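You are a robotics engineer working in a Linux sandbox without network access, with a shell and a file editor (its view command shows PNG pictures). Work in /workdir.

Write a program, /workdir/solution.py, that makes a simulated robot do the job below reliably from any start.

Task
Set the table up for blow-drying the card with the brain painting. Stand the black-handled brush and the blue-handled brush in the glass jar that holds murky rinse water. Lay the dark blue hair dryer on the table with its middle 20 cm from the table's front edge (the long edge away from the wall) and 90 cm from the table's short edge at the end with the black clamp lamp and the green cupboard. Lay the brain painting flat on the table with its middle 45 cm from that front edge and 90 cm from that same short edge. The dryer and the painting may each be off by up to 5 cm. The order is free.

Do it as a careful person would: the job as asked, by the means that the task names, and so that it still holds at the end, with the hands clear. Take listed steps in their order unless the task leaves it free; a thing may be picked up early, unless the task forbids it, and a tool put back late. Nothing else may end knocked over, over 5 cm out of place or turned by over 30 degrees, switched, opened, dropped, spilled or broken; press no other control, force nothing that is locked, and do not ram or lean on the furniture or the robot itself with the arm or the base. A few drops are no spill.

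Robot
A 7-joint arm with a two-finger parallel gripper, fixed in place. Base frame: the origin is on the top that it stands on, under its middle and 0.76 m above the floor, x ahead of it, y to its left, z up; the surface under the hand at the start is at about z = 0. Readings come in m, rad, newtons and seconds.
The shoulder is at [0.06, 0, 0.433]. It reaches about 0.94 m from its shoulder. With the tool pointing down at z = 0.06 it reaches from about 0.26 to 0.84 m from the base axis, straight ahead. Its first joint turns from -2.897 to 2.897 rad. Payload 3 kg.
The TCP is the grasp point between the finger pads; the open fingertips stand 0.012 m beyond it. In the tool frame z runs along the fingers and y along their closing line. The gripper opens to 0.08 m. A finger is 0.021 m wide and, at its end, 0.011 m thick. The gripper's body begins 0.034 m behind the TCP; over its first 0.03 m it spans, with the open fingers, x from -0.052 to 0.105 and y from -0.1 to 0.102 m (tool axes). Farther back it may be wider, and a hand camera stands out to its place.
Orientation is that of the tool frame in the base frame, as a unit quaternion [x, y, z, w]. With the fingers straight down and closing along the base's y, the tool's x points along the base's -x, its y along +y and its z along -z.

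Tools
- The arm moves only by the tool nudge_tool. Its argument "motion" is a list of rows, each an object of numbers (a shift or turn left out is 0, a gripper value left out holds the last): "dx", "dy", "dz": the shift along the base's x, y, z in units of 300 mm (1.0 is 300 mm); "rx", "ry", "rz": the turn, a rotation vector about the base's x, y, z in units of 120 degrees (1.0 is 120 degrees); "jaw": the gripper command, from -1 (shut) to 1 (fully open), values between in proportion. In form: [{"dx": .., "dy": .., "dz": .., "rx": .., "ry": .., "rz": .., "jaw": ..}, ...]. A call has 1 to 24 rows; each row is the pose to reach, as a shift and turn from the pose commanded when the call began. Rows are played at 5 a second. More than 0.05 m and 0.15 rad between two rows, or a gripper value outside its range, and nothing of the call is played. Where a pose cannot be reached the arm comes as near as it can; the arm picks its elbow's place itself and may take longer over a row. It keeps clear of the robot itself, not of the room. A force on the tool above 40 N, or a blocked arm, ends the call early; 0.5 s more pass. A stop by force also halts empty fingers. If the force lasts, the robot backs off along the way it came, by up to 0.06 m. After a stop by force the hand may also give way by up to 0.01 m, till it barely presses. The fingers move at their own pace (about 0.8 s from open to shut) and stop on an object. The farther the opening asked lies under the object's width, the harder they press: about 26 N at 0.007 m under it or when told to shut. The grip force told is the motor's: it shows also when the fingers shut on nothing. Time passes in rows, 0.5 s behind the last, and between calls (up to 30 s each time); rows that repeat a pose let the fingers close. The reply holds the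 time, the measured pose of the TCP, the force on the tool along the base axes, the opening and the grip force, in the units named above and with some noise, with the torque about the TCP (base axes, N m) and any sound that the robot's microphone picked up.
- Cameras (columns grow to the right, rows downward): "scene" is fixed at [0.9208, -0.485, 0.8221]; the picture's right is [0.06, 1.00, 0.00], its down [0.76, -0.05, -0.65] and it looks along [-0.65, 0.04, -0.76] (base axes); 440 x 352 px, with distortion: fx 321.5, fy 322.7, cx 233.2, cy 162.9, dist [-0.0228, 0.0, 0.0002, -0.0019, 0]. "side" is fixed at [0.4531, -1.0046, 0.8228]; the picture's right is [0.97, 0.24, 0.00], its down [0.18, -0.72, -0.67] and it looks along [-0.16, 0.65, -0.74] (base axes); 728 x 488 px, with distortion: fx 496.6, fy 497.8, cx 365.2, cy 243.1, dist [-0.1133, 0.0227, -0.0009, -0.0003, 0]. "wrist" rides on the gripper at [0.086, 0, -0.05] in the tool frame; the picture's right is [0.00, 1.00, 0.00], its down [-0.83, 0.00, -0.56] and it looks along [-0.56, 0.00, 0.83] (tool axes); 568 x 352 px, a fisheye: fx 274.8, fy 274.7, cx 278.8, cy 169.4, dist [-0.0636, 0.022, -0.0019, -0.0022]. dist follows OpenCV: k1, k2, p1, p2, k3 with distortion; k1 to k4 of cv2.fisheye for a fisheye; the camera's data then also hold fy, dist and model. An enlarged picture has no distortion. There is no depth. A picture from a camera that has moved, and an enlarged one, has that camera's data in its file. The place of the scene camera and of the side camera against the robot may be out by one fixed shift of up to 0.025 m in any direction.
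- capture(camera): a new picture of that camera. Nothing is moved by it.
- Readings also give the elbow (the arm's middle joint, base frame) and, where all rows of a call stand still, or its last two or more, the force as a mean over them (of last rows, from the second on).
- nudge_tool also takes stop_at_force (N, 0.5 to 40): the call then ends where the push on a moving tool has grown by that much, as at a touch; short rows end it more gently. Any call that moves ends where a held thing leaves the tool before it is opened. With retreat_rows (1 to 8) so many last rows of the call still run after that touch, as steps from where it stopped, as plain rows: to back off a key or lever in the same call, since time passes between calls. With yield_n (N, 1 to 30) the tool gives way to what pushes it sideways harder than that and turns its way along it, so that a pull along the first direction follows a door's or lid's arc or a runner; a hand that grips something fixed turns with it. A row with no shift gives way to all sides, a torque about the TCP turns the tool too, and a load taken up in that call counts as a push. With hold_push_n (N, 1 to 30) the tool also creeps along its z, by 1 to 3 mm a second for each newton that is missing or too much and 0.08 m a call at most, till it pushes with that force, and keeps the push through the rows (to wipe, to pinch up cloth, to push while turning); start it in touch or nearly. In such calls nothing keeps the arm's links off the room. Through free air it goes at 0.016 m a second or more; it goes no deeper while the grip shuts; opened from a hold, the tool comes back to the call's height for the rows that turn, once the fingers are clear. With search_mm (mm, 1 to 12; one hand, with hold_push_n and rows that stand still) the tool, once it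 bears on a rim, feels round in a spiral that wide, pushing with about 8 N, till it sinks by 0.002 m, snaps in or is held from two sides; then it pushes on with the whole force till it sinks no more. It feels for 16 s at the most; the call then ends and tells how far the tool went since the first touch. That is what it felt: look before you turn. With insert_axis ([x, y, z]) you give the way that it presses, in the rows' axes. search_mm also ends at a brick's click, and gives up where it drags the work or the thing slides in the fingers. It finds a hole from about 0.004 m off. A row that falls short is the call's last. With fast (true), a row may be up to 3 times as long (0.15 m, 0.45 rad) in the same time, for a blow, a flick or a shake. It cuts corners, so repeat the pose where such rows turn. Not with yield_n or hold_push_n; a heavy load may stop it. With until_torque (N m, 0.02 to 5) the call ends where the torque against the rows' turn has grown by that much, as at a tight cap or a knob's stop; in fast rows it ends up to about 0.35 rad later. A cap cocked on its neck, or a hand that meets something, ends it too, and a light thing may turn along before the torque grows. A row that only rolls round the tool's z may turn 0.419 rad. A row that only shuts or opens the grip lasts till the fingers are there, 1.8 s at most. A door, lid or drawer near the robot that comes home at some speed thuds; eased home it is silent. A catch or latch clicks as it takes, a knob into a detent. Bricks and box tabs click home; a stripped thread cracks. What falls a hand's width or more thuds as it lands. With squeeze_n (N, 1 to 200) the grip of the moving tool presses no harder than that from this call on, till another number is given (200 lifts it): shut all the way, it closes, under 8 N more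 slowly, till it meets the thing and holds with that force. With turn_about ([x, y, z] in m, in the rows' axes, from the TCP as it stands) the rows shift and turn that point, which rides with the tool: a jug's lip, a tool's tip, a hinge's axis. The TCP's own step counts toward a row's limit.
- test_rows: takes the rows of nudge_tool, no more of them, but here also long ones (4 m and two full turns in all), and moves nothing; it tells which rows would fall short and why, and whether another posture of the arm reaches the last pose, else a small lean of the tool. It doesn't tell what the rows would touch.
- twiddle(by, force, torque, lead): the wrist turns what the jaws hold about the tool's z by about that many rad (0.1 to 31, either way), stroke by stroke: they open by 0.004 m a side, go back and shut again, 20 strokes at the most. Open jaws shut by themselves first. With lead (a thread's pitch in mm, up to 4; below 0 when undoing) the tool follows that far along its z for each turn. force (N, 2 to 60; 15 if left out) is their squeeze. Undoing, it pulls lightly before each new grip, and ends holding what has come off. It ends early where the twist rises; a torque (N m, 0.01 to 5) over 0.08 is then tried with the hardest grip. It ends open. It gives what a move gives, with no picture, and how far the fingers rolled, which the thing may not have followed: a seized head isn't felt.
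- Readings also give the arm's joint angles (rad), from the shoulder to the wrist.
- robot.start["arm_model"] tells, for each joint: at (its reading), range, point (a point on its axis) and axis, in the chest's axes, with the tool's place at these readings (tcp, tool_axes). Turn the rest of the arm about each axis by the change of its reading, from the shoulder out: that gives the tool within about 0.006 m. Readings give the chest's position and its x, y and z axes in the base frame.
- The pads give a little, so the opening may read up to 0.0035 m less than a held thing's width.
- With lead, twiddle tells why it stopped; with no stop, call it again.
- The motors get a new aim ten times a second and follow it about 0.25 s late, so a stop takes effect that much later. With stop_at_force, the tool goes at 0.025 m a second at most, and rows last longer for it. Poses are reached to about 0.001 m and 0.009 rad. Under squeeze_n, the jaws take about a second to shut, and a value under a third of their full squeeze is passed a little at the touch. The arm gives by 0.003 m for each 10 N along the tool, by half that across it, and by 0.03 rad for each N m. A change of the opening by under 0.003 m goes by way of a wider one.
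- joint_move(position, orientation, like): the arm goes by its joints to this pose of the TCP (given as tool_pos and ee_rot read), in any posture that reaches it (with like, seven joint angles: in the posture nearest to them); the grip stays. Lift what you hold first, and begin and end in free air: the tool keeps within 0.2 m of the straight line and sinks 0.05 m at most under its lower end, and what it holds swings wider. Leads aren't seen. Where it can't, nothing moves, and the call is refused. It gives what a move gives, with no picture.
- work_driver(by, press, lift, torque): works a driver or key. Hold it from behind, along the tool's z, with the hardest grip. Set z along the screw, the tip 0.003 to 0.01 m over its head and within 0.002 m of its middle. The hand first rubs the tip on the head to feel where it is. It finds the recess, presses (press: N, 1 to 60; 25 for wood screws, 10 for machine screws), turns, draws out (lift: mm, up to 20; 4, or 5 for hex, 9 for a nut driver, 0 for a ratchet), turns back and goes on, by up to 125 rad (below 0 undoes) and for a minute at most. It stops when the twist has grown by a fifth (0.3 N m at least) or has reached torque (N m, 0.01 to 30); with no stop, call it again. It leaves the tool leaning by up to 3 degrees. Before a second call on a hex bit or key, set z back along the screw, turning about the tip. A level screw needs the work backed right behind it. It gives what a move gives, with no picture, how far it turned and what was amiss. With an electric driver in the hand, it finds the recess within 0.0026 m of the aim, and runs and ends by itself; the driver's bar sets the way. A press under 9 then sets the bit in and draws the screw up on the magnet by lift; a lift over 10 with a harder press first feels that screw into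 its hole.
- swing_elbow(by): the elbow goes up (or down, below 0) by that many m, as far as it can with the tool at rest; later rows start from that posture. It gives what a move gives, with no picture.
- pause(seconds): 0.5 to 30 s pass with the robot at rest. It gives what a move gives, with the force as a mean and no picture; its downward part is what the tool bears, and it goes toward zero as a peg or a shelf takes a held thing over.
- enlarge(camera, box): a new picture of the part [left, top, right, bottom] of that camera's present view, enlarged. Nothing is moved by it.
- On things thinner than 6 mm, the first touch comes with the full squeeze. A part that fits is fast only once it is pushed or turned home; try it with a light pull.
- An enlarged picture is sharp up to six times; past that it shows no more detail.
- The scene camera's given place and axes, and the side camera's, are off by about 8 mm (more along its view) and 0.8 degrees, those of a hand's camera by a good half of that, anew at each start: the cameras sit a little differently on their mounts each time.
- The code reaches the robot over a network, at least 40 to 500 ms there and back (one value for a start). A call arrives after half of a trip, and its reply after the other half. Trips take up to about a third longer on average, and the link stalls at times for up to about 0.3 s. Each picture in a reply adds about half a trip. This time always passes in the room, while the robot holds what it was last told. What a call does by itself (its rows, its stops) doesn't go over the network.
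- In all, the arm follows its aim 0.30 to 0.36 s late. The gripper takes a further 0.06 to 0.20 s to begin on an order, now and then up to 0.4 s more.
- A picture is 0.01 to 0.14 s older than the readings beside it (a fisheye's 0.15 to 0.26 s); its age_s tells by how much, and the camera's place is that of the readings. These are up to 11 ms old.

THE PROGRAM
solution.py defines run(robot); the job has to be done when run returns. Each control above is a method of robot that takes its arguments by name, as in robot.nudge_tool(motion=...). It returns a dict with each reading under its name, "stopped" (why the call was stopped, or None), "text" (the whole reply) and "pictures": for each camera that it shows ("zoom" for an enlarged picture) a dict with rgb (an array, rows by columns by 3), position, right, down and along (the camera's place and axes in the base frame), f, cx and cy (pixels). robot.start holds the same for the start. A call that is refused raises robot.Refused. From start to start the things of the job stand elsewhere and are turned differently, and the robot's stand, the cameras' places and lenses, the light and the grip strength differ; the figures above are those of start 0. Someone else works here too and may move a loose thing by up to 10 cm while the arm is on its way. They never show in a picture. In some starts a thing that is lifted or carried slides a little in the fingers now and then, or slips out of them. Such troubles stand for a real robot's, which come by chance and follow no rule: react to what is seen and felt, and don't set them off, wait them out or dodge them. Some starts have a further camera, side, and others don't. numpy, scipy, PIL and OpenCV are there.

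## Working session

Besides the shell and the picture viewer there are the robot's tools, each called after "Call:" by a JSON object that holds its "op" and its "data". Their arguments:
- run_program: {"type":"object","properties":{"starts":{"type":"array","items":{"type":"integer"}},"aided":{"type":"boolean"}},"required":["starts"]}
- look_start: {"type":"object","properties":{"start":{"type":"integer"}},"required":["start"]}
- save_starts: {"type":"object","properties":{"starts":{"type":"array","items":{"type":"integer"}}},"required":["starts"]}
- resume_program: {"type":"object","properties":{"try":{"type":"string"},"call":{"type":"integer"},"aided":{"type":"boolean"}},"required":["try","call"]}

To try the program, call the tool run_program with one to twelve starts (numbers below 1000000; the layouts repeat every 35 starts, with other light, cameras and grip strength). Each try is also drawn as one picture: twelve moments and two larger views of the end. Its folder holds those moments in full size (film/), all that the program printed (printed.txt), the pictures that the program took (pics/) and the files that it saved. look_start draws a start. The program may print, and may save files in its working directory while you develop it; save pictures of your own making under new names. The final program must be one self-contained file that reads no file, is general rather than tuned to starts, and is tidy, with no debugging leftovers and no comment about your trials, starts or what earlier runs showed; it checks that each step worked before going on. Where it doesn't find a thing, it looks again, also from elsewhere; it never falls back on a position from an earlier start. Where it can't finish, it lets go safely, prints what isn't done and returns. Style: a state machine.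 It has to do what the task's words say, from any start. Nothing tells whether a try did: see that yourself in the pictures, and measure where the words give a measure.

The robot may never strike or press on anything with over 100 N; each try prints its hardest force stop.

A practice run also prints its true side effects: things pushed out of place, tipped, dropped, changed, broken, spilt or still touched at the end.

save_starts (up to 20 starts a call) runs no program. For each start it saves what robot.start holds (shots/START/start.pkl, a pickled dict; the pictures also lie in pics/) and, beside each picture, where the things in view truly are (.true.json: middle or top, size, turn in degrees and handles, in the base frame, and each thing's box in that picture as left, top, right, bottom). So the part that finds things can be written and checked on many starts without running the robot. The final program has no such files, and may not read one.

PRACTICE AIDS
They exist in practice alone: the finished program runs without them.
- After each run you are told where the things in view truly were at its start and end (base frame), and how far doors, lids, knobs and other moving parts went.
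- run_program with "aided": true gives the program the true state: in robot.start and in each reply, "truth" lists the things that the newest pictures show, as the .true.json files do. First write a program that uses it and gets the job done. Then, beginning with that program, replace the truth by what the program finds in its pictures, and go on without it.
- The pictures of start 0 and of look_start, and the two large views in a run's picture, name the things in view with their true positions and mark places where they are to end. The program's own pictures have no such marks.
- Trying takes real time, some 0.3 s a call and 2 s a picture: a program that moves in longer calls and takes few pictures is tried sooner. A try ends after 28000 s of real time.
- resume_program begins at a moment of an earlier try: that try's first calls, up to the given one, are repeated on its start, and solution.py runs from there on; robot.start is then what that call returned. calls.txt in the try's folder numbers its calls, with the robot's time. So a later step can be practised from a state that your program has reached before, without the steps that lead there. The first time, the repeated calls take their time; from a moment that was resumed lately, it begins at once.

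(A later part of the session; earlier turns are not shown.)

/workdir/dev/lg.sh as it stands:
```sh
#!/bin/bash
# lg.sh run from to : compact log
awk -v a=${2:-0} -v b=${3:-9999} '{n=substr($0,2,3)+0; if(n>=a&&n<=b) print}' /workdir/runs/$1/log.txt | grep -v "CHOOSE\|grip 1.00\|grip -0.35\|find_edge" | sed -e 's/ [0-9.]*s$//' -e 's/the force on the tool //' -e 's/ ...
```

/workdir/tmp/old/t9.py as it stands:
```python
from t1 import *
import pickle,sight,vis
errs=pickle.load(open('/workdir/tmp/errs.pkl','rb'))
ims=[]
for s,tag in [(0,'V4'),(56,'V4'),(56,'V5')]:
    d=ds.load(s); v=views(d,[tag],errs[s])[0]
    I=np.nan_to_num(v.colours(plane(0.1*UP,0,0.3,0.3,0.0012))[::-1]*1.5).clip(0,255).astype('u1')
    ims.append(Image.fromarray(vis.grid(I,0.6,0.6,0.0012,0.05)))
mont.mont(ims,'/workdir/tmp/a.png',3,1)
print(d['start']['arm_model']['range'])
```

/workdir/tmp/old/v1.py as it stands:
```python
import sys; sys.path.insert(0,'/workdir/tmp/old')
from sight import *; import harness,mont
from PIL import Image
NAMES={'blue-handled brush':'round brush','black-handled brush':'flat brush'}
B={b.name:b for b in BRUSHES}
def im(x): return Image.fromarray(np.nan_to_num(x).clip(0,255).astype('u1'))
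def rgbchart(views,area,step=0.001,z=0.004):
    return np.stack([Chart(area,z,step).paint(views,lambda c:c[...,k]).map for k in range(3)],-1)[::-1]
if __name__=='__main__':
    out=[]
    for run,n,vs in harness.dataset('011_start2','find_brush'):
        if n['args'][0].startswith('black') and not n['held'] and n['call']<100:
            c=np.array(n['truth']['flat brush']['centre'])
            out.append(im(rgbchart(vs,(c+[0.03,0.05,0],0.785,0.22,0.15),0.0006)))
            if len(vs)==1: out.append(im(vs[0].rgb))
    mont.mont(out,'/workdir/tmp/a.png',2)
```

```bash
cd /workdir && sed -n 520,1067p dev/job.py
```

```text
        track = np.linspace(grasps, grasps + shifts, 3)
        costs = (draw_costs[draw.astype(int)] + 2 * np.abs(tilt) + np.abs(roll) * (8 + 400 * np.abs(along))
                 + 15 * np.abs(along) + 3 * (np.abs(roll) > PINCH_ROLL)
                 + 1.5 * (along < FERRULE[0]) * self.scene.touches_cord(brush)
                 + self.snagging(grasps, rotations, FETCH_OPENINGS[0]))
        positions = [looking_over(grasps, rotations), grasps + 0.13 * UP, *track, track[-1] + 0.13 * UP]
        return self.best_path(choices, costs, positions, [rotations] * 6, BRUSH_OPENING, self.scene.obstacles())

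    def insertion(self, hold, jar, camera):
        """Down over the jar, into it and away, with the held brush side-on to the scene camera and in its sight."""
        scene = self.scene
        yaw, lean, aside, depth = choices = combinations(
            CIRCLE, np.radians([15, 5, 25]), (0.0, -0.013, 0.013), (0.018, 0.035, 0.05))
        rotations = tool(yaw, np.arcsin(hold.direction[2]) + lean - np.pi / 2, hold.direction[0] > 0)
        above = jar + aside[:, None] * heading(yaw + np.pi / 2) + 0.135 * UP - rotations @ hold.tip
        inside = above + 0.045 * np.tan(lean)[:, None] * heading(yaw) + (depth - 0.135)[:, None] * UP
        away = inside - 0.09 * rotations[:, :, 2]
        crowding = np.min([gap(placed(hold.spheres(), position, rotations), scene.standing_spheres())
                           for position in np.linspace(above, inside, 6)], 0)
        sight = np.vstack([spheres(spot, spot + 0.3 * unit(camera - spot), 0.0, 12)
                           for spot in jar + np.outer((0.1, 0.16, 0.22), UP)])
        side_on = np.abs(heading(yaw + np.pi / 2) @ unit((camera - jar) * FLAT))
        others = [scene.table.point(DRYER_GOAL), *(seen.place for seen in (scene.dryer, *scene.lying.values()) if seen)]
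        overhang = cdist(jar - 0.07 * heading(yaw), others).min(1)
        costs = (3 * np.abs(lean - np.radians(15)) + 20 * np.abs(aside) + 40 * depth + 2 * ramp(crowding, 0.004, -0.006)
                 + 3 * ramp(hand_gap(above, rotations, HAND, sight), 0.035, 0.0) + 2 * ramp(side_on, 0.75, 0.2)
                 + ramp(overhang, 0.25, 0.1))
        positions = [above + 0.05 * UP, above, (above + inside) / 2, inside, away, away + 0.05 * UP]
        return self.best_path(choices, costs, positions, [rotations] * 6, BRUSH_OPENING, scene.obstacles())

    def dryer_grasps(self, stations, tilts, most_back):
        """Grips on the barrel, as deep as the palm allows, if that is deep enough: costs, positions and rotations."""
        seen = self.scene.dryer
        along, flip, tilt, roll = combinations(
            stations, (0, 1), np.radians(tilts), np.radians([0, -12, 12, -24, 24, -34, 34, -43, 43, -50, 50]))
        rotations = tool(seen.yaw, tilt, flip, roll)
        positions, back = seen.place + along[:, None] * heading(seen.yaw) + BARREL_HEIGHT * UP, 0.0
        for _ in range(2):
            overlap = np.maximum(0.001 - hand_gap(positions, rotations, HAND, self.scene.dryer_spheres()),
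                                 (hand_height(positions, rotations, HAND) - 0.007) / rotations[:, 2, 2])
            positions, back = positions - overlap[:, None] * rotations[:, :, 2], back + overlap
        fit = (back < most_back) & (hand_height(positions, rotations, hand_boxes(OPEN)) > 0.003)
        return (3 * np.abs(roll) - tilt + 100 * (back - 0.007).clip(0))[fit], positions[fit], rotations[fit]

    def dryer_carries(self, hindered, turning):
        """Ways to carry the dryer to its goal, or else aside from the grasps it hinders: costs, and poses along each.

        Each goes up and in from the edge of the arm's reach, across and down. Turning points the handle, and with it
        the cord, away from the card's goal.
        """
        scene, table, seen = self.scene, self.scene.table, self.scene.dryer
        shape = dryer_shape(seen.side)
        spots = [DRYER_GOAL]
        if hindered:
            spots += list(combinations(np.arange(0.6, 1.11, 0.07), np.arange(0.12, 0.45, 0.07), [0.0]).T)
        present = wrap(seen.yaw - table.yaw - seen.side * np.radians(81))
        spot, handle, lift = combinations(
            range(len(spots)), np.radians(np.arange(-180, 46, 15)) if turning else [present], (0.05, 0.13, 0.22))
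        turn = handle - present
        end = table.point(np.array(spots)[spot.astype(int)]) - about_z(seen.yaw + turn) @ (seen.side * DRYER_MIDDLE)
        end = end + about_z(seen.yaw + turn) @ DRYER_GRIP * FLAT
        start = seen.place + about_z(seen.yaw) @ DRYER_GRIP * FLAT
        outward = start - self.kinematics.pivots[0] * FLAT
        drawn = start - np.clip(np.linalg.norm(outward) - EASY_REACH, 0.0, 0.06) * unit(outward)
        track = [np.tile(start, (len(end), 1)), *(np.linspace(drawn, end, 7) + lift[:, None] * UP), end]
        turns = np.outer(turn, [0.0, *np.linspace(0, 1, 7), 1.0])
        places = np.stack(track, 1) - about_z(seen.yaw + turns) @ DRYER_GRIP * FLAT
        bodies = placed(shape, places, about_z(seen.yaw + turns))
        across = table.local(bodies[:, -1, :, :3])[..., 1]
        room = gap(bodies, np.vstack([scene.jar_spheres(), scene.standing_spheres()]))
        free = room[:, 1:].min(1) > np.minimum(0.03, room[:, 0] - 0.005)
        free &= (across.min(1) > 0.05) & (across.max(1) < 0.5) & (gap(bodies[:, -1], scene.flat_spheres()) > 0)
        for grasp in hindered:
            free &= hand_gap(grasp.positions[-1], grasp.rotations[-1], hand_boxes(OPEN), bodies[:, -1]) > 0.04
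        costs = (1.2 * (np.abs(handle) - 0.4).clip(0) + 0.3 * np.abs(turn) + 25 * lift + 4 * (spot > 0)
                 + 3 * np.linalg.norm(end - start, axis=1))
        return costs[free], places[free], turns[free]

    def dryer_drags(self):
        """Ways to draw a far dryer along the table into easy reach, in the same form as the carries."""
        seen = self.scene.dryer
        x, y, _ = seen.place + about_z(seen.yaw) @ DRYER_GRIP - self.kinematics.pivots[0]
        excess, off = np.hypot(x, y) - EASY_REACH, np.radians([0, -25, 25, -50, 50])
        places = np.linspace(seen.place, seen.place - (excess + 0.04) * heading(np.arctan2(y, x) + off), 9, axis=1)
        room = gap(placed(dryer_shape(seen.side), places, about_z(seen.yaw)), self.scene.obstacles(with_dryer=False))
        free = (room.min(1) > np.minimum(0.02, room[:, 0] - 0.005)) & (excess > -0.02)
        return np.abs(off)[free], places[free], np.zeros(places.shape[:2])[free]

    def dryer_move(self, hindered, turning):
        """Carry the dryer with a deep grip on its waist; where the arm cannot, drag it nearer with a shallow one."""
        deep = self.dryer_grasps([DRYER_GRIP[0]], (15, 8, 0), 0.007)
        shallow = self.dryer_grasps((DRYER_GRIP[0], -0.015), (30, 15, 0, -10, -20), 0.024)
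        return (self.dryer_path(*deep, *self.dryer_carries(hindered, turning))
                or self.dryer_path(*shallow, *self.dryer_drags()))

    def dryer_path(self, grasp_costs, grasps, grasp_rotations, carry_costs, places, turns):
        """Down to one of the grips, along one of the carries, and away."""
        if not len(grasp_costs) or not len(carry_costs):
            return None
        grasp, carry = choices = combinations(range(len(grasp_costs)), np.argsort(carry_costs)[:150]).astype(int)
        rotations = list((about_z(turns[carry]) @ grasp_rotations[grasp, None]).swapaxes(0, 1))
        offsets = about_z(turns[carry]) @ (grasps[grasp] - self.scene.dryer.place)[:, None, :, None]
        positions = list((places[carry] + offsets[..., 0]).swapaxes(0, 1))
        hover, away = (positions[k] - 0.16 * rotations[k][:, :, 2] for k in (0, -1))
        return self.best_path(choices, grasp_costs[grasp] + carry_costs[carry], [hover, *positions, away],
                              [rotations[0], *rotations, rotations[-1]], OPEN, self.scene.obstacles(with_dryer=False))

    def card_slide(self):
        """Down onto two opposite corners of the card, across to its goal and up."""
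        seen = self.scene.card
        corner, off = choices = combinations(np.radians([45, 135, 225, 315]), np.radians([0, -12, 12]))
        yaw = seen.yaw + corner + off
        start, end = (np.tile(place + 0.014 * UP, (len(yaw), 1))
                      for place in (seen.place, self.scene.table.point(CARD_GOAL)))
        costs = 5 * np.abs(off) + self.snagging(start, tool(yaw), OPEN)
        positions = [start + 0.14 * UP, *np.linspace(start, end, 4), end + 0.14 * UP]
        return self.best_path(choices, costs, positions, [tool(yaw)] * 6, OPEN, self.scene.obstacles())


class State(Enum):
    FIND_TABLE = auto()
    SURVEY = auto()
    CHOOSE = auto()
    FETCH_BRUSH = auto()
    GRASP_BRUSH = auto()
    AIM_BRUSH = auto()
    SHOW_BRUSH = auto()
    STAND_BRUSH = auto()
    GRASP_DRYER = auto()
    LAY_DRYER = auto()
    SLIDE_CARD = auto()
    RECOVER = auto()
    FINISH = auto()


TABLE_VIEWS = ((0.52, -0.14, 0), (0.52, -0.32, 90), (0.3, -0.4, -90), (0.1, -0.42, -135), (-0.05, -0.42, -90))
SURVEY_SPOTS = (((0.53, 0.15), (0.8, 0.12), (1.05, 0.2), (0.9, 0.46), (0.62, 0.45)),
                ((0.36, 0.12), (0.67, 0.2), (0.93, 0.12), (1.15, 0.4), (0.86, 0.34), (0.76, 0.56), (0.48, 0.4)))
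CLEAR_HEIGHT = 0.26
TOLERANCE, LAST_TOLERANCE = 0.025, 0.045
MOST_FAILURES, MOST_CHOICES, MOST_AIMS, MOST_IDLE_SURVEYS = 20, 60, 6, 3


class Job:
    """One method for each state; each returns the next state or raises Failure."""

    def __init__(self, robot):
        self.robot = robot
        self.arm = Arm(robot)
        self.eyes = Eyes(robot, self.arm)
        self.scene = Scene()
        self.planner = Planner(Kinematics(robot.start), self.arm, self.scene)
        self.direction = self.path = self.dip = self.brush = self.hold = None
        self.table_shots = []
        self.carrying_dryer = self.brush_shown = False
        self.failures = self.choices = self.aims = self.idle_surveys = self.dryer_lays = 0

    def travel(self, path):
        """Go through free air to the start of a path."""
        if path is None:
            raise Failure("the arm finds no pose for the next step")
        postures = self.planner.route(path.joints, self.hold)
        if len(postures):
            for position, rotation, joints in zip(*self.planner.kinematics.forward(postures)[:2], postures):
                self.arm.swing(position, rotation, joints)
        self.arm.swing(path.positions[0], path.rotations[0], path.joints)

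    def face(self, spot, distance=0.37, yaws=CIRCLE, slant=0.0):
        """Point the wrist camera at a spot; False if it cannot be."""
        path = self.planner.viewpoint(spot, distance, yaws, slant)
        if path:
            self.travel(path)
        return bool(path)

    def look_for(self, find, near):
        """Look down on a place and find a thing around it."""
        if not self.face(near):
            return None
        return find([self.eyes.wrist(), self.eyes.wrist(zoom=True)], (near, 0.0, 0.28, 0.28))

    def hover(self, known, find, symmetry=1, rough=False):
        """Look at a thing from the start of its path and trim the path to it; False if it has been moved.

        The view of a large thing from there is rough: it only tells whether to look again from above.
        """
        def turn(seen):
            return wrap(symmetry * (seen.yaw - known.yaw)) / symmetry

        def unmoved(seen, slack=0.01):
            return seen and np.linalg.norm(seen.place - known.place) < slack and abs(turn(seen)) < 0.12

        self.travel(self.path)
        seen = find([self.eyes.wrist()], (known.place, 0.0, 0.24, 0.24))
        if rough and unmoved(seen, 0.02):
            seen = known
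        if not unmoved(seen):
            seen = self.look_for(find, known.place)
            if not seen:
                raise Failure("a thing is no longer where it was seen")
            if not unmoved(seen):
                known.place, known.yaw, known.side = seen.place, seen.yaw, seen.side
                return False
            self.travel(self.path)
        self.path.positions = seen.place + (self.path.positions - known.place) @ about_z(turn(seen)).T
        self.path.rotations = about_z(turn(seen)) @ self.path.rotations
        known.place, known.yaw = seen.place, seen.yaw
        self.idle_surveys = 0
        return True

    def inspect_jar(self):
        """Look at the jar from three sides to see which brushes stand in it."""
        scene, views, yaws = self.scene, [], CIRCLE
        while len(views) < 3 and self.face(scene.jar.place + 0.1 * UP, 0.3, yaws, np.radians(20)):
            views.append(self.eyes.wrist(zoom=True))
            yaws = yaws[np.abs(wrap(yaws - np.arctan2(*(scene.jar.place - views[-1].place)[1::-1]))) > np.radians(70)]
        if len(views) < 2:
            raise Failure("the jar cannot be looked at")
        scene.jar = find_jar(views, (scene.jar.place, 0.0, 0.16, 0.16)) or scene.jar
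        found = {brush: find_standing(views, scene.jar.place, brush) for brush in BRUSHES if brush not in scene.lying}
        scene.standing = {brush: ends for brush, ends in found.items() if ends is not None}

    def find_lying(self, views, brush):
        """Find a brush in front of the palette. A faint likeness, as of the cord, has to be confirmed from above."""
        table = self.scene.table
        for _ in range(3):
            seen = find_brush(views, (table.point([0.78, 0.3, 0]), table.yaw, 0.52, 0.33), brush)
            if not seen or seen.score > 0.65:
                return seen
            confirmed = self.look_for(partial(find_brush, brush=brush), seen.place)
            if confirmed:
                return confirmed
            for view in views:
                view.hide_spheres(as_seen(np.array([[np.mean(FERRULE), 0.0, 0.004, 0.02]]), seen))
        return None

    def head_for_table(self):
        """Find roughly where the table runs, and bring the hand over it, away from the lamps."""
        arm = self.arm
        fixed, wrist = (View(self.robot.start["pictures"][camera]) for camera in ("scene", "wrist"))
        just_over_lamp = lacquer(wrist.rgb).mean() > 0.35
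        if just_over_lamp:
            arm.feel(arm.position + 0.06 * UP, 4, 0.01)
        self.direction = table_direction([fixed, wrist])
        if self.direction is None:
            arm.move(arm.position, about_z(np.radians(50)) @ arm.rotation)
            self.direction = table_direction([fixed, self.eyes.wrist()])
        if self.direction is None:
            raise Failure("the hair dryer is not in sight")
        radius = np.linalg.norm(arm.position * FLAT)
        if wrap(np.arctan2(*arm.position[1::-1]) - self.direction) > np.radians(-10):
            arm.feel(arm.position + 0.08 * heading(self.direction - np.radians(45)), 4, 0.01)
            arm.move(radius * heading(self.direction - np.radians(10)) + arm.position[2] * UP)

    def find_table(self):
        """Calibrate the cameras on the table's stains, and find its front edge and the short edge by the robot."""
        if self.direction is None:
            self.head_for_table()
        ahead = about_z(self.direction)
        for x, y, yaw in TABLE_VIEWS:
            spot = ahead @ [x, y, 0] + min(self.failures, 2) * self.planner.random.uniform(-0.04, 0.04, 3) * FLAT
            if self.face(spot, 0.45, self.direction + np.radians([yaw, yaw - 15, yaw + 15])):
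                self.table_shots.append(self.eyes.shoot())
        self.eyes.wrist_error = np.zeros(6)
        error = camera_error([self.eyes.develop(shot) for shot in self.table_shots], ahead @ [0.4, -0.2, 0])
        if error is None:
            raise Failure("the wrist camera's views of the table do not agree")
        self.eyes.wrist_error = error
        views = [self.eyes.develop(shot) for shot in self.table_shots]
        front = find_edge(views, (ahead @ [0.35, -0.42, 0], self.direction, 0.35, 0.25), np.radians(span(25, 0.5)))
        if not front:
            raise Failure("the table's front edge is not in sight")
        along, across = heading(front.yaw), heading(front.yaw + np.pi / 2)
        foot = (front.place @ across) * across
        for back, inward, yaw in ((0.15, 0.05, 180), (0.1, 0.1, 135)):
            if self.face(foot - back * along + inward * across, 0.42, front.yaw + np.radians([yaw, yaw + 20]), 0.3):
                views.append(self.eyes.wrist())
        short = find_edge(views, (foot - 0.25 * along + 0.1 * across, front.yaw - np.pi / 2, 0.09, 0.3), np.zeros(1))
        if not short:
            raise Failure("the table's short edge is not in sight")
        self.scene.table = Table(foot + (short.place @ along) * along, front.yaw)
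        error = camera_error([self.eyes.overview()], self.scene.table.point([0.7, 0.25, 0]), views)
        if error is not None:
            self.eyes.scene_error = error
        return State.SURVEY

    def survey(self):
        """Look the table over and find everything anew; repeated surveys look from other places."""
        scene, wide, close = self.scene, [], []
        for spot in SURVEY_SPOTS[self.idle_surveys % 2]:
            if self.face(scene.table.point([*spot, 0])):
                wide.append(self.eyes.wrist())
                close.append(self.eyes.wrist(zoom=True))
        area = (scene.table.point([0.78, 0.35, 0]), scene.table.yaw, 0.52, 0.37)
        scene.dryer, scene.card, scene.jar = (find(wide + close, area) for find in (find_dryer, find_card, find_jar))
        if scene.dryer:
            scene.dryer = self.look_for(find_dryer, scene.dryer.place) or scene.dryer
        if scene.jar:
            self.inspect_jar()
        for view in close:
            view.hide_spheres(np.vstack([scene.dryer_spheres(), scene.standing_spheres()]))
        cord = np.pad(find_cord(close, area), ((0, 0), (0, 1)))
        found = {brush: self.find_lying(close, brush) for brush in BRUSHES if brush not in scene.standing}
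        scene.lying = {brush: seen for brush, seen in found.items() if seen}
        scene.cord = cord[gap(cord[:, None], scene.lying_spheres(scene.lying, 0.012)) > 0]
        self.idle_surveys += 1
        return State.CHOOSE

    def choose(self):
        """The brushes come first, as the dryer might cover them; the card comes last, as the cord might drag it."""
        scene, planner = self.scene, self.planner
        self.choices += 1
        if not scene.remaining(TOLERANCE):
            return State.FINISH if self.idle_surveys else State.SURVEY
        if self.choices > MOST_CHOICES:
            return State.FINISH
        if not (scene.jar and scene.dryer) and self.idle_surveys < 2:
            return State.SURVEY
        lying = list(scene.lying) if scene.jar else []
        at_cord = [brush for brush in lying if scene.touches_cord(brush)]
        clear = [brush for brush in lying if brush not in at_cord]
        for plan, state, brushes in ((planner.brush_grasp, State.GRASP_BRUSH, clear),
                                     (planner.brush_fetch, State.FETCH_BRUSH, lying),
                                     (planner.brush_grasp, State.GRASP_BRUSH, at_cord)):
            for self.brush in brushes:
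                self.path = plan(self.brush)
                if self.path:
                    return state
        if len(scene.lying) + len(scene.standing) < len(BRUSHES) and self.idle_surveys < 2:
            return State.SURVEY
        hindered = list(filter(None, (planner.brush_grasp(brush, with_dryer=False) for brush in lying)))
        if scene.dryer and (hindered or not scene.dryer_is_placed(TOLERANCE)):
            sprung_back = self.dryer_lays >= 2 and scene.dryer_is_placed(0.12) and not hindered
            self.path = planner.dryer_move(hindered, turning=not sprung_back)
            if self.path:
                return State.GRASP_DRYER
        if scene.card and not scene.card_is_placed(TOLERANCE):
            self.path = planner.card_slide()
            if self.path:
                return State.SLIDE_CARD
        return State.SURVEY if self.idle_surveys < MOST_IDLE_SURVEYS else State.FINISH

    def fetch_brush(self):
        """Draw a brush along the table, out from under the cord or into reach; a grip that leans far only cages it."""
        arm, path, seen = self.arm, self.path, self.scene.lying[self.brush]
        if not self.hover(seen, partial(find_brush, brush=self.brush)):
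            return State.CHOOSE
        _, _, _, roll, along = path.choice
        arm.move(path.positions[1], path.rotations[1])
        for opening in FETCH_OPENINGS:
            arm.grip(opening)
            arm.touch_down(pinching(seen.place + along * heading(seen.yaw), arm.rotation, opening))
            arm.move(arm.position + 0.001 * UP)
        if abs(roll) < PINCH_ROLL:
            arm.grip(0.003)
            arm.move(arm.position + 0.003 * UP)
        arm.move(arm.position + path.positions[4] - path.positions[2], step=0.008)
        arm.grip(FETCH_OPENINGS[0])
        arm.move(path.positions[5], step=0.015)
        arm.grip(OPEN)
        self.survey()
        if np.linalg.norm(self.scene.lying.get(self.brush, seen).place - seen.place) < 0.015:
            raise Failure(f"the {self.brush.name} has not come along")
        return State.CHOOSE

    def grasp_brush(self):
        arm, brush, path, seen = self.arm, self.brush, self.path, self.scene.lying[self.brush]
        if not self.hover(seen, partial(find_brush, brush=brush)):
            return State.CHOOSE
        arm.move(path.positions[1], path.rotations[1])
        arm.grip(BRUSH_OPENING)
        arm.touch_down(path.positions[-1])
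        arm.grip(0.0)
        if not 0.0015 < arm.opening < 0.009:
            raise Failure(f"the fingers have not closed on the {brush.name}")
        _, _, skew, reach = path.choice
        self.hold = Hold(brush, brush.length - reach, heading(seen.yaw + skew) @ arm.rotation)
        self.aims, self.brush_shown = 0, False
        del self.scene.lying[brush]
        arm.move(path.positions[1], step=0.02)
        return State.AIM_BRUSH

    def watch(self, spot):
        """The scene camera's view of a spot on the table and of the hand above it."""
        return self.eyes.scene(spot + self.arm.position[2] / 2 * UP, 0.2)

    def bring_brush_over(self, spot):
        """Carry the brush so high that it cannot catch the jar, and lower it over a spot."""
        arm, hold = self.arm, self.hold
        if gap(placed(hold.sweep(), arm.position, arm.rotation), self.scene.jar_spheres()) < 0.02:
            arm.move(arm.position * FLAT + (JAR_HEIGHT + hold.ahead + 0.06) * UP, step=0.02)
        self.dip = self.planner.insertion(hold, spot, self.eyes.overview().place)
        self.travel(self.dip)
        arm.move(self.dip.positions[1], self.dip.rotations[1], step=0.015)
        if arm.opening < 0.0015:
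            raise Failure(f"the {self.brush.name} has slipped out")
        return self.watch(spot)

    def moved_jar(self, view):
        """Where a view shows the jar, if that is not its known place."""
        known = self.scene.jar.place
        seen = find_jar([view], (known, 0.0, 0.16, 0.16), doubt=0.35)
        return seen if seen and np.linalg.norm(seen.place - known) > 0.008 else None

    def hold_in(self, view):
        """The hold that a view shows, which is the known one unless the brush has slid; None if it is not made out.

        The slack grows with each aim, so that the noise of a poor view does not keep the hand aiming.
        """
        arm, hold = self.arm, self.hold
        view.hide_spheres(COLUMN)
        axes = np.array([hold.direction, np.cross([0.0, 1.0, 0.0], hold.direction)])
        found = find_held(view, arm.position + arm.rotation @ PINCH, axes @ arm.rotation.T, hold.brush, hold.ahead)
        if not found:
            return None
        swing, ahead = found
        slack = 0.05 + 0.02 * self.aims
        slid = abs(swing) > slack or abs(ahead - hold.ahead) > 0.018
        return Hold(hold.brush, ahead, heading(swing)[:2] @ axes) if slid else hold

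    def aim_brush(self):
        """Hold the brush over the jar; aim anew if the jar has been moved or the brush has slid in the fingers."""
        scene, planned = self.scene, self.hold
        self.aims += 1
        if self.aims > MOST_AIMS:
            raise Failure(f"the {self.brush.name} cannot be lined up with the jar")
        view = self.bring_brush_over(scene.jar.place)
        moved, hold = self.moved_jar(view), self.hold_in(view)
        if moved:
            scene.standing = {brush: ends + moved.place - scene.jar.place for brush, ends in scene.standing.items()}
            scene.jar = moved
        self.hold = hold or planned
        if moved or self.hold is not planned:
            return State.AIM_BRUSH
        return State.STAND_BRUSH if hold or self.brush_shown else State.SHOW_BRUSH

    def show_brush(self):
        """Look at the held brush farther along the table, against another background."""
        hold = self.hold_in(self.bring_brush_over(self.scene.jar.place + 0.2 * heading(self.scene.table.yaw)))
        if not hold:
            raise Failure(f"the {self.brush.name} is not seen in the fingers")
        self.hold, self.brush_shown = hold, True
        return State.AIM_BRUSH

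    def has_missed_jar(self):
        view = self.watch(self.scene.jar.place)
        if self.moved_jar(view):
            return True
        tip = self.arm.position + self.arm.rotation @ (self.hold_in(view) or self.hold).tip
        return np.linalg.norm((tip - self.scene.jar.place) * FLAT) > JAR_RADIUS + 0.015

    def stand_brush(self):
        arm, dip = self.arm, self.dip
        arm.feel(dip.positions[3], 3, 0.02)
        if self.aims < MOST_AIMS - 1 and self.has_missed_jar():
            arm.move(dip.positions[1], step=0.015)
            return State.AIM_BRUSH
        arm.grip(BRUSH_OPENING)
        self.hold = None
        arm.move(dip.positions[4], step=0.015)
        arm.move(dip.positions[5])
        arm.grip(OPEN)
        self.inspect_jar()
        if self.brush not in self.scene.standing:
            raise Failure(f"the {self.brush.name} is not seen standing in the jar")
        return State.CHOOSE

    def grasp_dryer(self):
        arm, path = self.arm, self.path
        if not self.hover(self.scene.dryer, find_dryer, rough=True):
            return State.CHOOSE
        arm.move(path.positions[0], path.rotations[0])
        arm.feel(path.positions[1], 5, 0.008)
        arm.grip(0.0)
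        if not 0.05 < arm.opening < 0.075:
            raise Failure("the fingers have not closed on the dryer's waist")
        self.carrying_dryer = True
        arm.move(path.positions[2], step=0.012)
        return State.LAY_DRYER

    def lay_dryer(self):
        arm, path = self.arm, self.path
        for position, rotation in zip(path.positions[4:-2:2], path.rotations[4:-2:2]):
            arm.move(position, rotation, step=0.02)
        self.set_dryer_down()
        arm.move(path.positions[-1])
        self.dryer_lays += 1
        return State.SURVEY

    def set_dryer_down(self):
        self.arm.feel(self.arm.position * FLAT + (self.path.positions[1, 2] - 0.003) * UP, 7, 0.04)
        self.arm.grip(OPEN)
        self.carrying_dryer = False

    def slide_card(self):
        arm, path, goal = self.arm, self.path, self.scene.table.point(CARD_GOAL)
        if not self.hover(self.scene.card, find_card, symmetry=4):
            return State.CHOOSE
        arm.move(path.positions[0], path.rotations[0])
        arm.touch_down(path.positions[1])
        arm.move(goal + arm.position[2] * UP, step=0.008, hold_push_n=5)
        arm.move(arm.position + 0.14 * UP)
        self.scene.card = find_card([self.eyes.wrist()], (goal, 0.0, 0.24, 0.24))
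        if not self.scene.card_is_placed(TOLERANCE):
            raise Failure("the card has not come along to its place")
        return State.CHOOSE

    def let_go(self):
        """Set down what the hand holds, and lift the open hand clear."""
        arm = self.arm
        try:
            if self.carrying_dryer and arm.opening > 0.02:
                self.set_dryer_down()
            elif self.hold and arm.opening > 0.0015:
                arm.move(arm.position * FLAT + max(arm.position[2], CLEAR_HEIGHT) * UP, step=0.015)
                self.travel(self.path)
                arm.move(self.path.positions[1])
                arm.feel(self.path.positions[-1], 4, 0.02)
        finally:
            self.hold, self.carrying_dryer = None, False
            arm.grip(BRUSH_OPENING if arm.opening < BRUSH_OPENING + 0.005 else OPEN)
            if arm.position[2] < 0.2:
                arm.play(arm.position - 0.08 * arm.rotation[:, 2], arm.rotation, 0.015)
                arm.play(arm.position * FLAT + CLEAR_HEIGHT * UP, arm.rotation, 0.02)
            arm.grip(OPEN)

    def recover(self):
        self.let_go()
        if self.failures >= MOST_FAILURES:
            return State.FINISH
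        return State.SURVEY if self.scene.table else State.FIND_TABLE

    def step(self, state):
        try:
            return getattr(self, state.name.lower())()
        except (Failure, self.robot.Refused) as failure:
            print(f"{state.name}: {failure}")
            self.failures += 1
            self.planner.variety = min(0.4 * self.failures, 1.5)
            return State.RECOVER if self.failures <= MOST_FAILURES + 1 else State.FINISH


def run(robot):
    job = Job(robot)
    state = State.FIND_TABLE
    while state is not State.FINISH:
        state = job.step(state)
    remaining = job.scene.remaining(LAST_TOLERANCE)
    print("Not done: " + "; ".join(remaining) if remaining else "Done.")
```

```bash
cd /workdir && cp tmp/sol_v10.py solution.py && md5sum solution.py && dev/lg.sh 044_start23 0 420 | grep -i "state\|fail\|PATH\|met\|not \|STEP\|>>" | head -80
```

```text
0ca4bff531d3696383a1ba790a177896  solution.py
[181 284] PRINT GRASP_BRUSH: the fingers have not closed on the blue
[239 376] PRINT FETCH_BRUSH: the hand met something on its way
[304 478] PRINT FETCH_BRUSH: the hand met something on its way
[376 594] PRINT FETCH_BRUSH: the hand met something on its way
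```

```bash
cd /workdir && dev/lg.sh 044_start23 40 310 | cut -c1-150 | head -150; cat dev/t9.py; cat dev/harness.py
```

```text
[ 54 68] dryer 10 0.62 err [1 1 2]
[ 54 68] card 10 0.81 err [-2 -1]
[ 54 68] jar 10 0.83 err [-2 -1]
[ 60 78] dryer 2 0.75 err [-2 -1 -1]
[ 72 94] jar 3 0.73 err [-1 -1]
[ 72 94] standing blue- 3 -0.00 NONE 
[ 72 94] standing black 3 0.00 NONE 
[ 72 94] brush blue- 5 0.74 err [-2 -1 0]
[ 72 94] brush black 5 0.73 err [-3 2 0]
[ 72 94] GRASP_BRUSH black [0. 0.175 0. 0.045]
[ 75 105] brush black 1 0.62 err [ 1 -2 -1]
[ 80 119] stop: row 11: changed by as much as [0.3323, -0.5154, 0.0137] [-1.1, 0.3, -0.8]
[ 81 121] grip -1.00 -> 0.0049
[ 82 123] AIM_BRUSH black 
[ 89 133] jar 1 0.82 err [-2 -3]
[ 89 133] held 0.85 swing 0 slide 3 true-believed [ 2. -0. 1.] open 0.0049
[ 89 133] STAND_BRUSH black 
[ 92 141] jar 1 0.72 err [-1 -2]
[ 92 141] held 0.71 swing 1 slide 3 true-believed [ 2. -0. 0.] open 0.0049
[108 164] jar 3 0.70 err [-1 -1]
[108 164] standing black 3 0.99 err [-2 -2 2]
[108 164] FETCH_BRUSH blue [ 3. 1. -0.175 0. 0. ]
[111 171] brush blue- 1 1.00 err [-3 -4 1]
[113 175] grip -0.55 -> 0.0183
[115 184] stop: row 12: changed by as much as [0.2292, -0.574, 0.0135] [0.6, 0.7, 0.6]
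[117 187] grip -0.70 -> 0.0119
[118 188] stop: row 4: changed by as much as [0.2283, -0.5734, 0.0137] [-0.1, 0.2, -0.3]
[120 191] grip -0.82 -> 0.0078
[121 193] stop: row 3: changed by as much as [0.2291, -0.5741, 0.0144] [-1.1, -0.3, 0.5]
[123 196] grip -0.93 -> 0.0066
[126 201] grip -0.55 -> 0.0175
[155 237] dryer 10 0.63 err [1 1 2]
[155 237] card 10 0.77 err [-1 -1]
[155 237] jar 10 0.74 err [-1 -2]
[161 247] dryer 2 0.75 err [-2 -1 -1]
[173 262] jar 3 0.69 err [-1 -1]
[173 262] standing black 3 0.23 err [-3 0 2]
[173 262] brush blue- 5 0.78 err [-1 -2 1]
[173 262] GRASP_BRUSH blue [1. 0.175 0. 0.045]
[176 269] brush blue- 1 0.98 err [-3 -5 1]
[180 282] stop: row 12: changed by as much as [0.2451, -0.6258, 0.0137] [-1.3, 0.3, -0.1]
[181 284] grip -1.00 -> 0.0002
[181 284] PRINT GRASP_BRUSH: the fingers have not closed on the blue
[181 284] RECOVER 
[185 292] SURVEY 
[209 317] dryer 10 0.63 err [1 1 2]
[209 317] card 10 0.83 err [-2 -1]
[209 317] jar 10 0.71 err [-1 -2]
[216 328] dryer 2 0.74 err [-2 -2 -1]
[230 350] jar 3 0.62 err [-1 -1]
[230 350] standing black 3 0.98 err [-1 -2 2]
[230 350] brush blue- 5 0.71 err [-1 -2 0]
[230 350] FETCH_BRUSH blue [0. 1. 0. 0. 0.]
[233 362] brush blue- 1 1.00 err [-3 -4 0]
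[235 366] grip -0.55 -> 0.0184
[236 371] stop: row 11: changed by as much as [0.2115, -0.5471, 0.0321] [0.4, -0.4, -0.2]
[238 374] stop: row 5: changed by as much as [0.2104, -0.548, 0.0214] [0.2, -0.2, 0.5]
[239 376] stop: row 5: changed by as much as [0.2112, -0.5467, 0.0187] [0.1, 1.2, 0.5]
[239 376] PRINT FETCH_BRUSH: the hand met something on its way
[239 376] RECOVER 
[243 385] SURVEY 
[269 414] dryer 10 0.65 err [0 1 2]
[269 414] card 10 0.85 err [-2 -1]
[269 414] jar 10 0.74 err [-1 0]
[274 422] dryer 2 0.76 err [-2 -3 -1]
[289 445] jar 3 0.62 err [-1 -2]
[289 445] standing black 3 0.84 err [-4 0 4]
[289 445] brush blue- 5 0.63 err [-1 -1 0]
[295 455] brush blue- 2 0.66 err [ 0 -2 0]
[295 455] FETCH_BRUSH blue [1. 0. 0. 0. 0.]
[299 466] brush blue- 1 0.99 err [-1 -2 -1]
[301 470] grip -0.55 -> 0.0178
[303 477] stop: row 5: changed by as much as [0.2121, -0.5442, 0.0222] [-0.6, -0.3, -0.6]
[304 478] stop: row 4: changed by as much as [0.2121, -0.544, 0.0209] [0.6, -0.6, 0.0]
[304 478] PRINT FETCH_BRUSH: the hand met something on its way
[304 478] RECOVER 
[308 487] SURVEY 
import sys,pickle,numpy as np
from job import *
np.set_printoptions(precision=3,suppress=True,linewidth=220)
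d=pickle.load(open(f'../runs/{sys.argv[1]}/rec.pkl','rb')); names=sys.argv[4].split(',')
for i in range(int(sys.argv[2]),int(sys.argv[3])+1):
    c=d['calls'][i-1]; r=c['rep']; R=Rotation.from_quat(r['ee_rot']).as_matrix()
    print(i,c['name'][:7],'%.1f'%r['clock'],r['tool_pos'],'z',R[:,2].round(2),'x',R[:,0].round(2),r['force'],'%.3f'%r['opening'],np.round(r['joint angles'],2),(r.get('stopped') or '')[:40],r.get('sound',''))
    for t in r.get('truth') or []:
        if any(n in t['name'] for n in names): print('       ',t['name'],t['centre'],t.get('yaw'))
"""development only: records replies, logs states and truth"""
import pickle, time, numpy as np, cv2, traceback
class Rec:
    def __init__(s,robot):
        s._r=robot; s.start=robot.start; s.Refused=robot.Refused; s.calls=[]; s.tag=''; s.truth={}; s.clock=0; s.notes=[]; s.pics={}
        s.note(robot.start)
    def note(s,rep):
        for t in rep.get('truth') or []: s.truth[t['name']]=t
        s.clock=rep.get('clock',s.clock)
    def __getattr__(s,name):
        f=getattr(s._r,name)
        def call(**kw):
            try: rep=f(**kw)
            except s.Refused as e:
                s.calls.append(dict(name=name,kw=kw,refused=str(e),tag=s.tag)); raise
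            s.note(rep); r=dict(rep)
            r['pictures']={k:dict(p,rgb=cv2.imencode('.png',p['rgb'])[1]) for k,p in (rep.get('pictures') or {}).items()}
            for k,p in (rep.get('pictures') or {}).items(): s.pics[id(p)]=(len(s.calls),k,p)
            s.calls.append(dict(name=name,kw=kw,rep=r,tag=s.tag))
            if rep.get('stopped'): s.log('   stop:',rep['stopped'][11:62],rep.get('tool_pos'),rep.get('force'))
            if name=='nudge_tool' and 'jaw' in kw['motion'][0]: s.log('   grip %.2f -> %.4f'%(kw['motion'][0]['jaw'],rep['opening']))
            return rep
        return call
    def log(s,*a): print('[%3d %5.0f]'%(len(s.calls),s.clock),*a,file=s.file,flush=True)
class Replay:
    class Refused(Exception): pass
    class End(BaseException): pass
        d=pickle.load(open(path,'rb')); s.start=d['start']; s._calls=d['calls']; s.i=0
    def __getattr__(s,name):
        def call(**kw):
            if s.i>=len(s._calls) or s._calls[s.i]['name']!=name: raise s.End(s.i,name)
            c=s._calls[s.i]; s.i+=1
            if 'refused' in c: raise s.Refused(c['refused'])
            return decode(c['rep'])
        return call
def decode(rep):
    return dict(rep,pictures={k:dict(p,rgb=cv2.imdecode(p['rgb'],1)) for k,p in rep['pictures'].items()})
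def wrap(G,logname='log.txt',save=True):
    inner=G['run']
    def run(robot):
        np.set_printoptions(precision=3,suppress=True,linewidth=170)
        rec=Rec(robot); rec.file=open(logname,'w'); jobs=[]; t0=time.time()
        fits=[]; bf=G['best_fit']
        def best_fit(*a):
            r=bf(*a); fits.append(r[1]); return r
        G['best_fit']=best_fit
        names={'blue-handled brush':'round brush','black-handled brush':'flat brush'}
        def hook(name):
            f=G[name]
            def g(views,area,*a,**k):
                fits.clear(); t=time.time(); r=f(views,area,*a,**k); err=''; a=(*a,*k.values())
                T=rec.truth; hd=G['heading']
                plain=lambda x:x.name if hasattr(x,'blue') else x
                rec.notes.append(dict(name=name,tag=rec.tag,call=len(rec.calls),area=area,args=[plain(x) for x in a],truth=dict(T),hand=(jobs[0].arm.position,jobs[0].arm.rotation),held=jobs[0].hold is not None,
                    views=[(rec.pics[id(v.lens)][:2],v.place,v.axes,cv2.imencode('.png',np.isnan(v.rgb[...,0]).astype('u1'))[1]) for v in views if id(v.lens) in rec.pics]))
                if r is not None and name in('find_jar','find_card'):
                    t_=T.get({'find_jar':'rinse water jar','find_card':'brain painting'}[name])
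                    if t_: err=(r.place-t_['centre'])[:2]*1000
                if r is not None and name=='find_dryer' and 'hair dryer' in T:
                    t_=T['hair dryer']; err=np.append((r.place+G['about_z'](r.yaw)@[0,-0.071*r.side,0]-t_['centre'])[:2]*1000,np.degrees(G['wrap'](r.yaw-np.radians(t_['yaw']))))
                if r is not None and name=='find_brush' and names[a[0].name] in T and jobs[0].hold is None:
                    b=a[0]; t_=T[names[b.name]]; err=np.append((r.place+(b.tip+b.butt)/2*hd(r.yaw)-t_['centre'])[:2]*1000,np.degrees(G['wrap'](r.yaw-np.radians(t_['yaw']))))
                if r is not None and name=='find_standing' and names[a[0].name] in T:
                    err=((r[0]+r[1])/2-T[names[a[0].name]]['centre'])*1000
                if not isinstance(err,str): err='err '+str(np.round(err).astype(int))
                rec.log('  ',name,a[0].name[:5] if a and hasattr(a[0],'name') else '',len(views),'score %.2f'%max(fits,default=0),'NONE' if r is None else '',err,'%.1fs'%(time.time()-t))
                return r
            G[name]=g
        for n in('find_jar','find_card','find_dryer','find_brush','find_standing','find_edge'): hook(n)
        Job=G['Job']; step=Job.step
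        def logged(job,state):
            if not jobs: jobs.append(job)
            rec.tag=state.name; rec.log(state.name,job.brush.name if 'BRUSH' in state.name else '',job.path.choice if job.path is not None and state.name[:4] in('GRAS','SLID','FETC') else '')
            r=step(job,state)
            if state.name=='FIND_TABLE' and job.scene.table and 'work table front strip' in rec.truth:
                st=rec.truth['work table front strip']; y=np.radians(st['yaw']); R=G['about_z'](y)
                rec.log('   table err',np.round((job.scene.table.point(np.array([.9,.3,0]))-(st['top']+R@[.1,.175,0]))@R*1000)[:2],'yaw %.2f'%np.degrees(job.scene.table.yaw-y))
            return r
        Job.step=logged
        fh=G['find_held']
        def find_held(view,*args):
            job=jobs[0]; h=job.hold; a=job.arm
            rec.notes.append(dict(name='hold',call=len(rec.calls),truth=dict(rec.truth),hand=(a.position,a.rotation),hold=(h.brush.name,h.tip,h.direction),jar=job.scene.jar.place,views=[(rec.pics[id(view.lens)][:2],view.place,view.axes,None)]))
            fits.clear(); r=fh(view,*args); t=rec.truth.get(names[h.brush.name])
            rec.log('   find_held score %.2f'%max(fits),None if r is None else 'swing %.0f slide %.0f'%(np.degrees(r[0]),1000*(r[1]-h.ahead)),'true-believed',None if not t else np.round(((t['centre']-a.position)@a.rotation-h.tip+h.brush.length/2*h.direction)*1000),'open %.4f'%a.opening)
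            return r
        G['find_held']=find_held
        pr=print
        def both(*a,**k): pr(*a,**k); rec.log('PRINT',*a)
        G['print']=both
        try: inner(rec)
        except Exception:
            rec.log(traceback.format_exc()); raise
        finally:
            rec.log('END real %.0fs'%(time.time()-t0))
            if save: pickle.dump(dict(start=rec.start,calls=rec.calls,notes=rec.notes),open('rec.pkl','wb'))
    return run

def dataset(pattern,name):
    """yields (run, note, views)"""
    import glob,sight
    for f in sorted(glob.glob('/workdir/runs/'+pattern+'/rec.pkl')):
        d=pickle.load(open(f,'rb'))
        for n in d.get('notes',[]):
            if n['name']!=name: continue
            vs=[]
            for (i,k),place,axes,mask in n['views']:
                v=sight.View(decode(d['calls'][i]['rep'])['pictures'][k]); v.place,v.axes=place,axes
                if mask is not None: v.rgb[cv2.imdecode(mask,0)>0]=np.nan
                vs.append(v)
            yield f.split('/')[-2],n,vs
```

```bash
cd /workdir/dev && cat v1.py; python3 t9.py 044_start23 176 182 round,dryer | cut -c1-220; python3 v1.py 044_start23 111 155 176 233 299
```

```text
import sys,pickle,harness
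from job import *
from PIL import Image
run=sys.argv[1]; d=pickle.load(open(f'../runs/{run}/rec.pkl','rb')); ims=[]
for c in map(int,sys.argv[2:]):
    p=list(harness.decode(d['calls'][c-1]['rep'])['pictures'].values())[0]['rgb']; k=480/p.shape[0]
    im=cv2.resize(p,None,fx=k,fy=k,interpolation=cv2.INTER_CUBIC); cv2.putText(im,str(c),(4,18),0,0.6,(255,0,0)); ims.append(im)
rows=[np.hstack(ims[i:i+2]) for i in range(0,len(ims),2)]; W=max(r.shape[1] for r in rows)
Image.fromarray(np.vstack([np.pad(r,((0,0),(0,W-r.shape[1]),(0,0))) for r in rows])).save('/workdir/tmp/a.png')Traceback (most recent call last):
  File "/workdir/dev/t9.py", line 6, in <module>
    c=d['calls'][i-1]; r=c['rep']; R=Rotation.from_quat(r['ee_rot']).as_matrix()
                                                        ~^^^^^^^^^^
KeyError: 'ee_rot'
```

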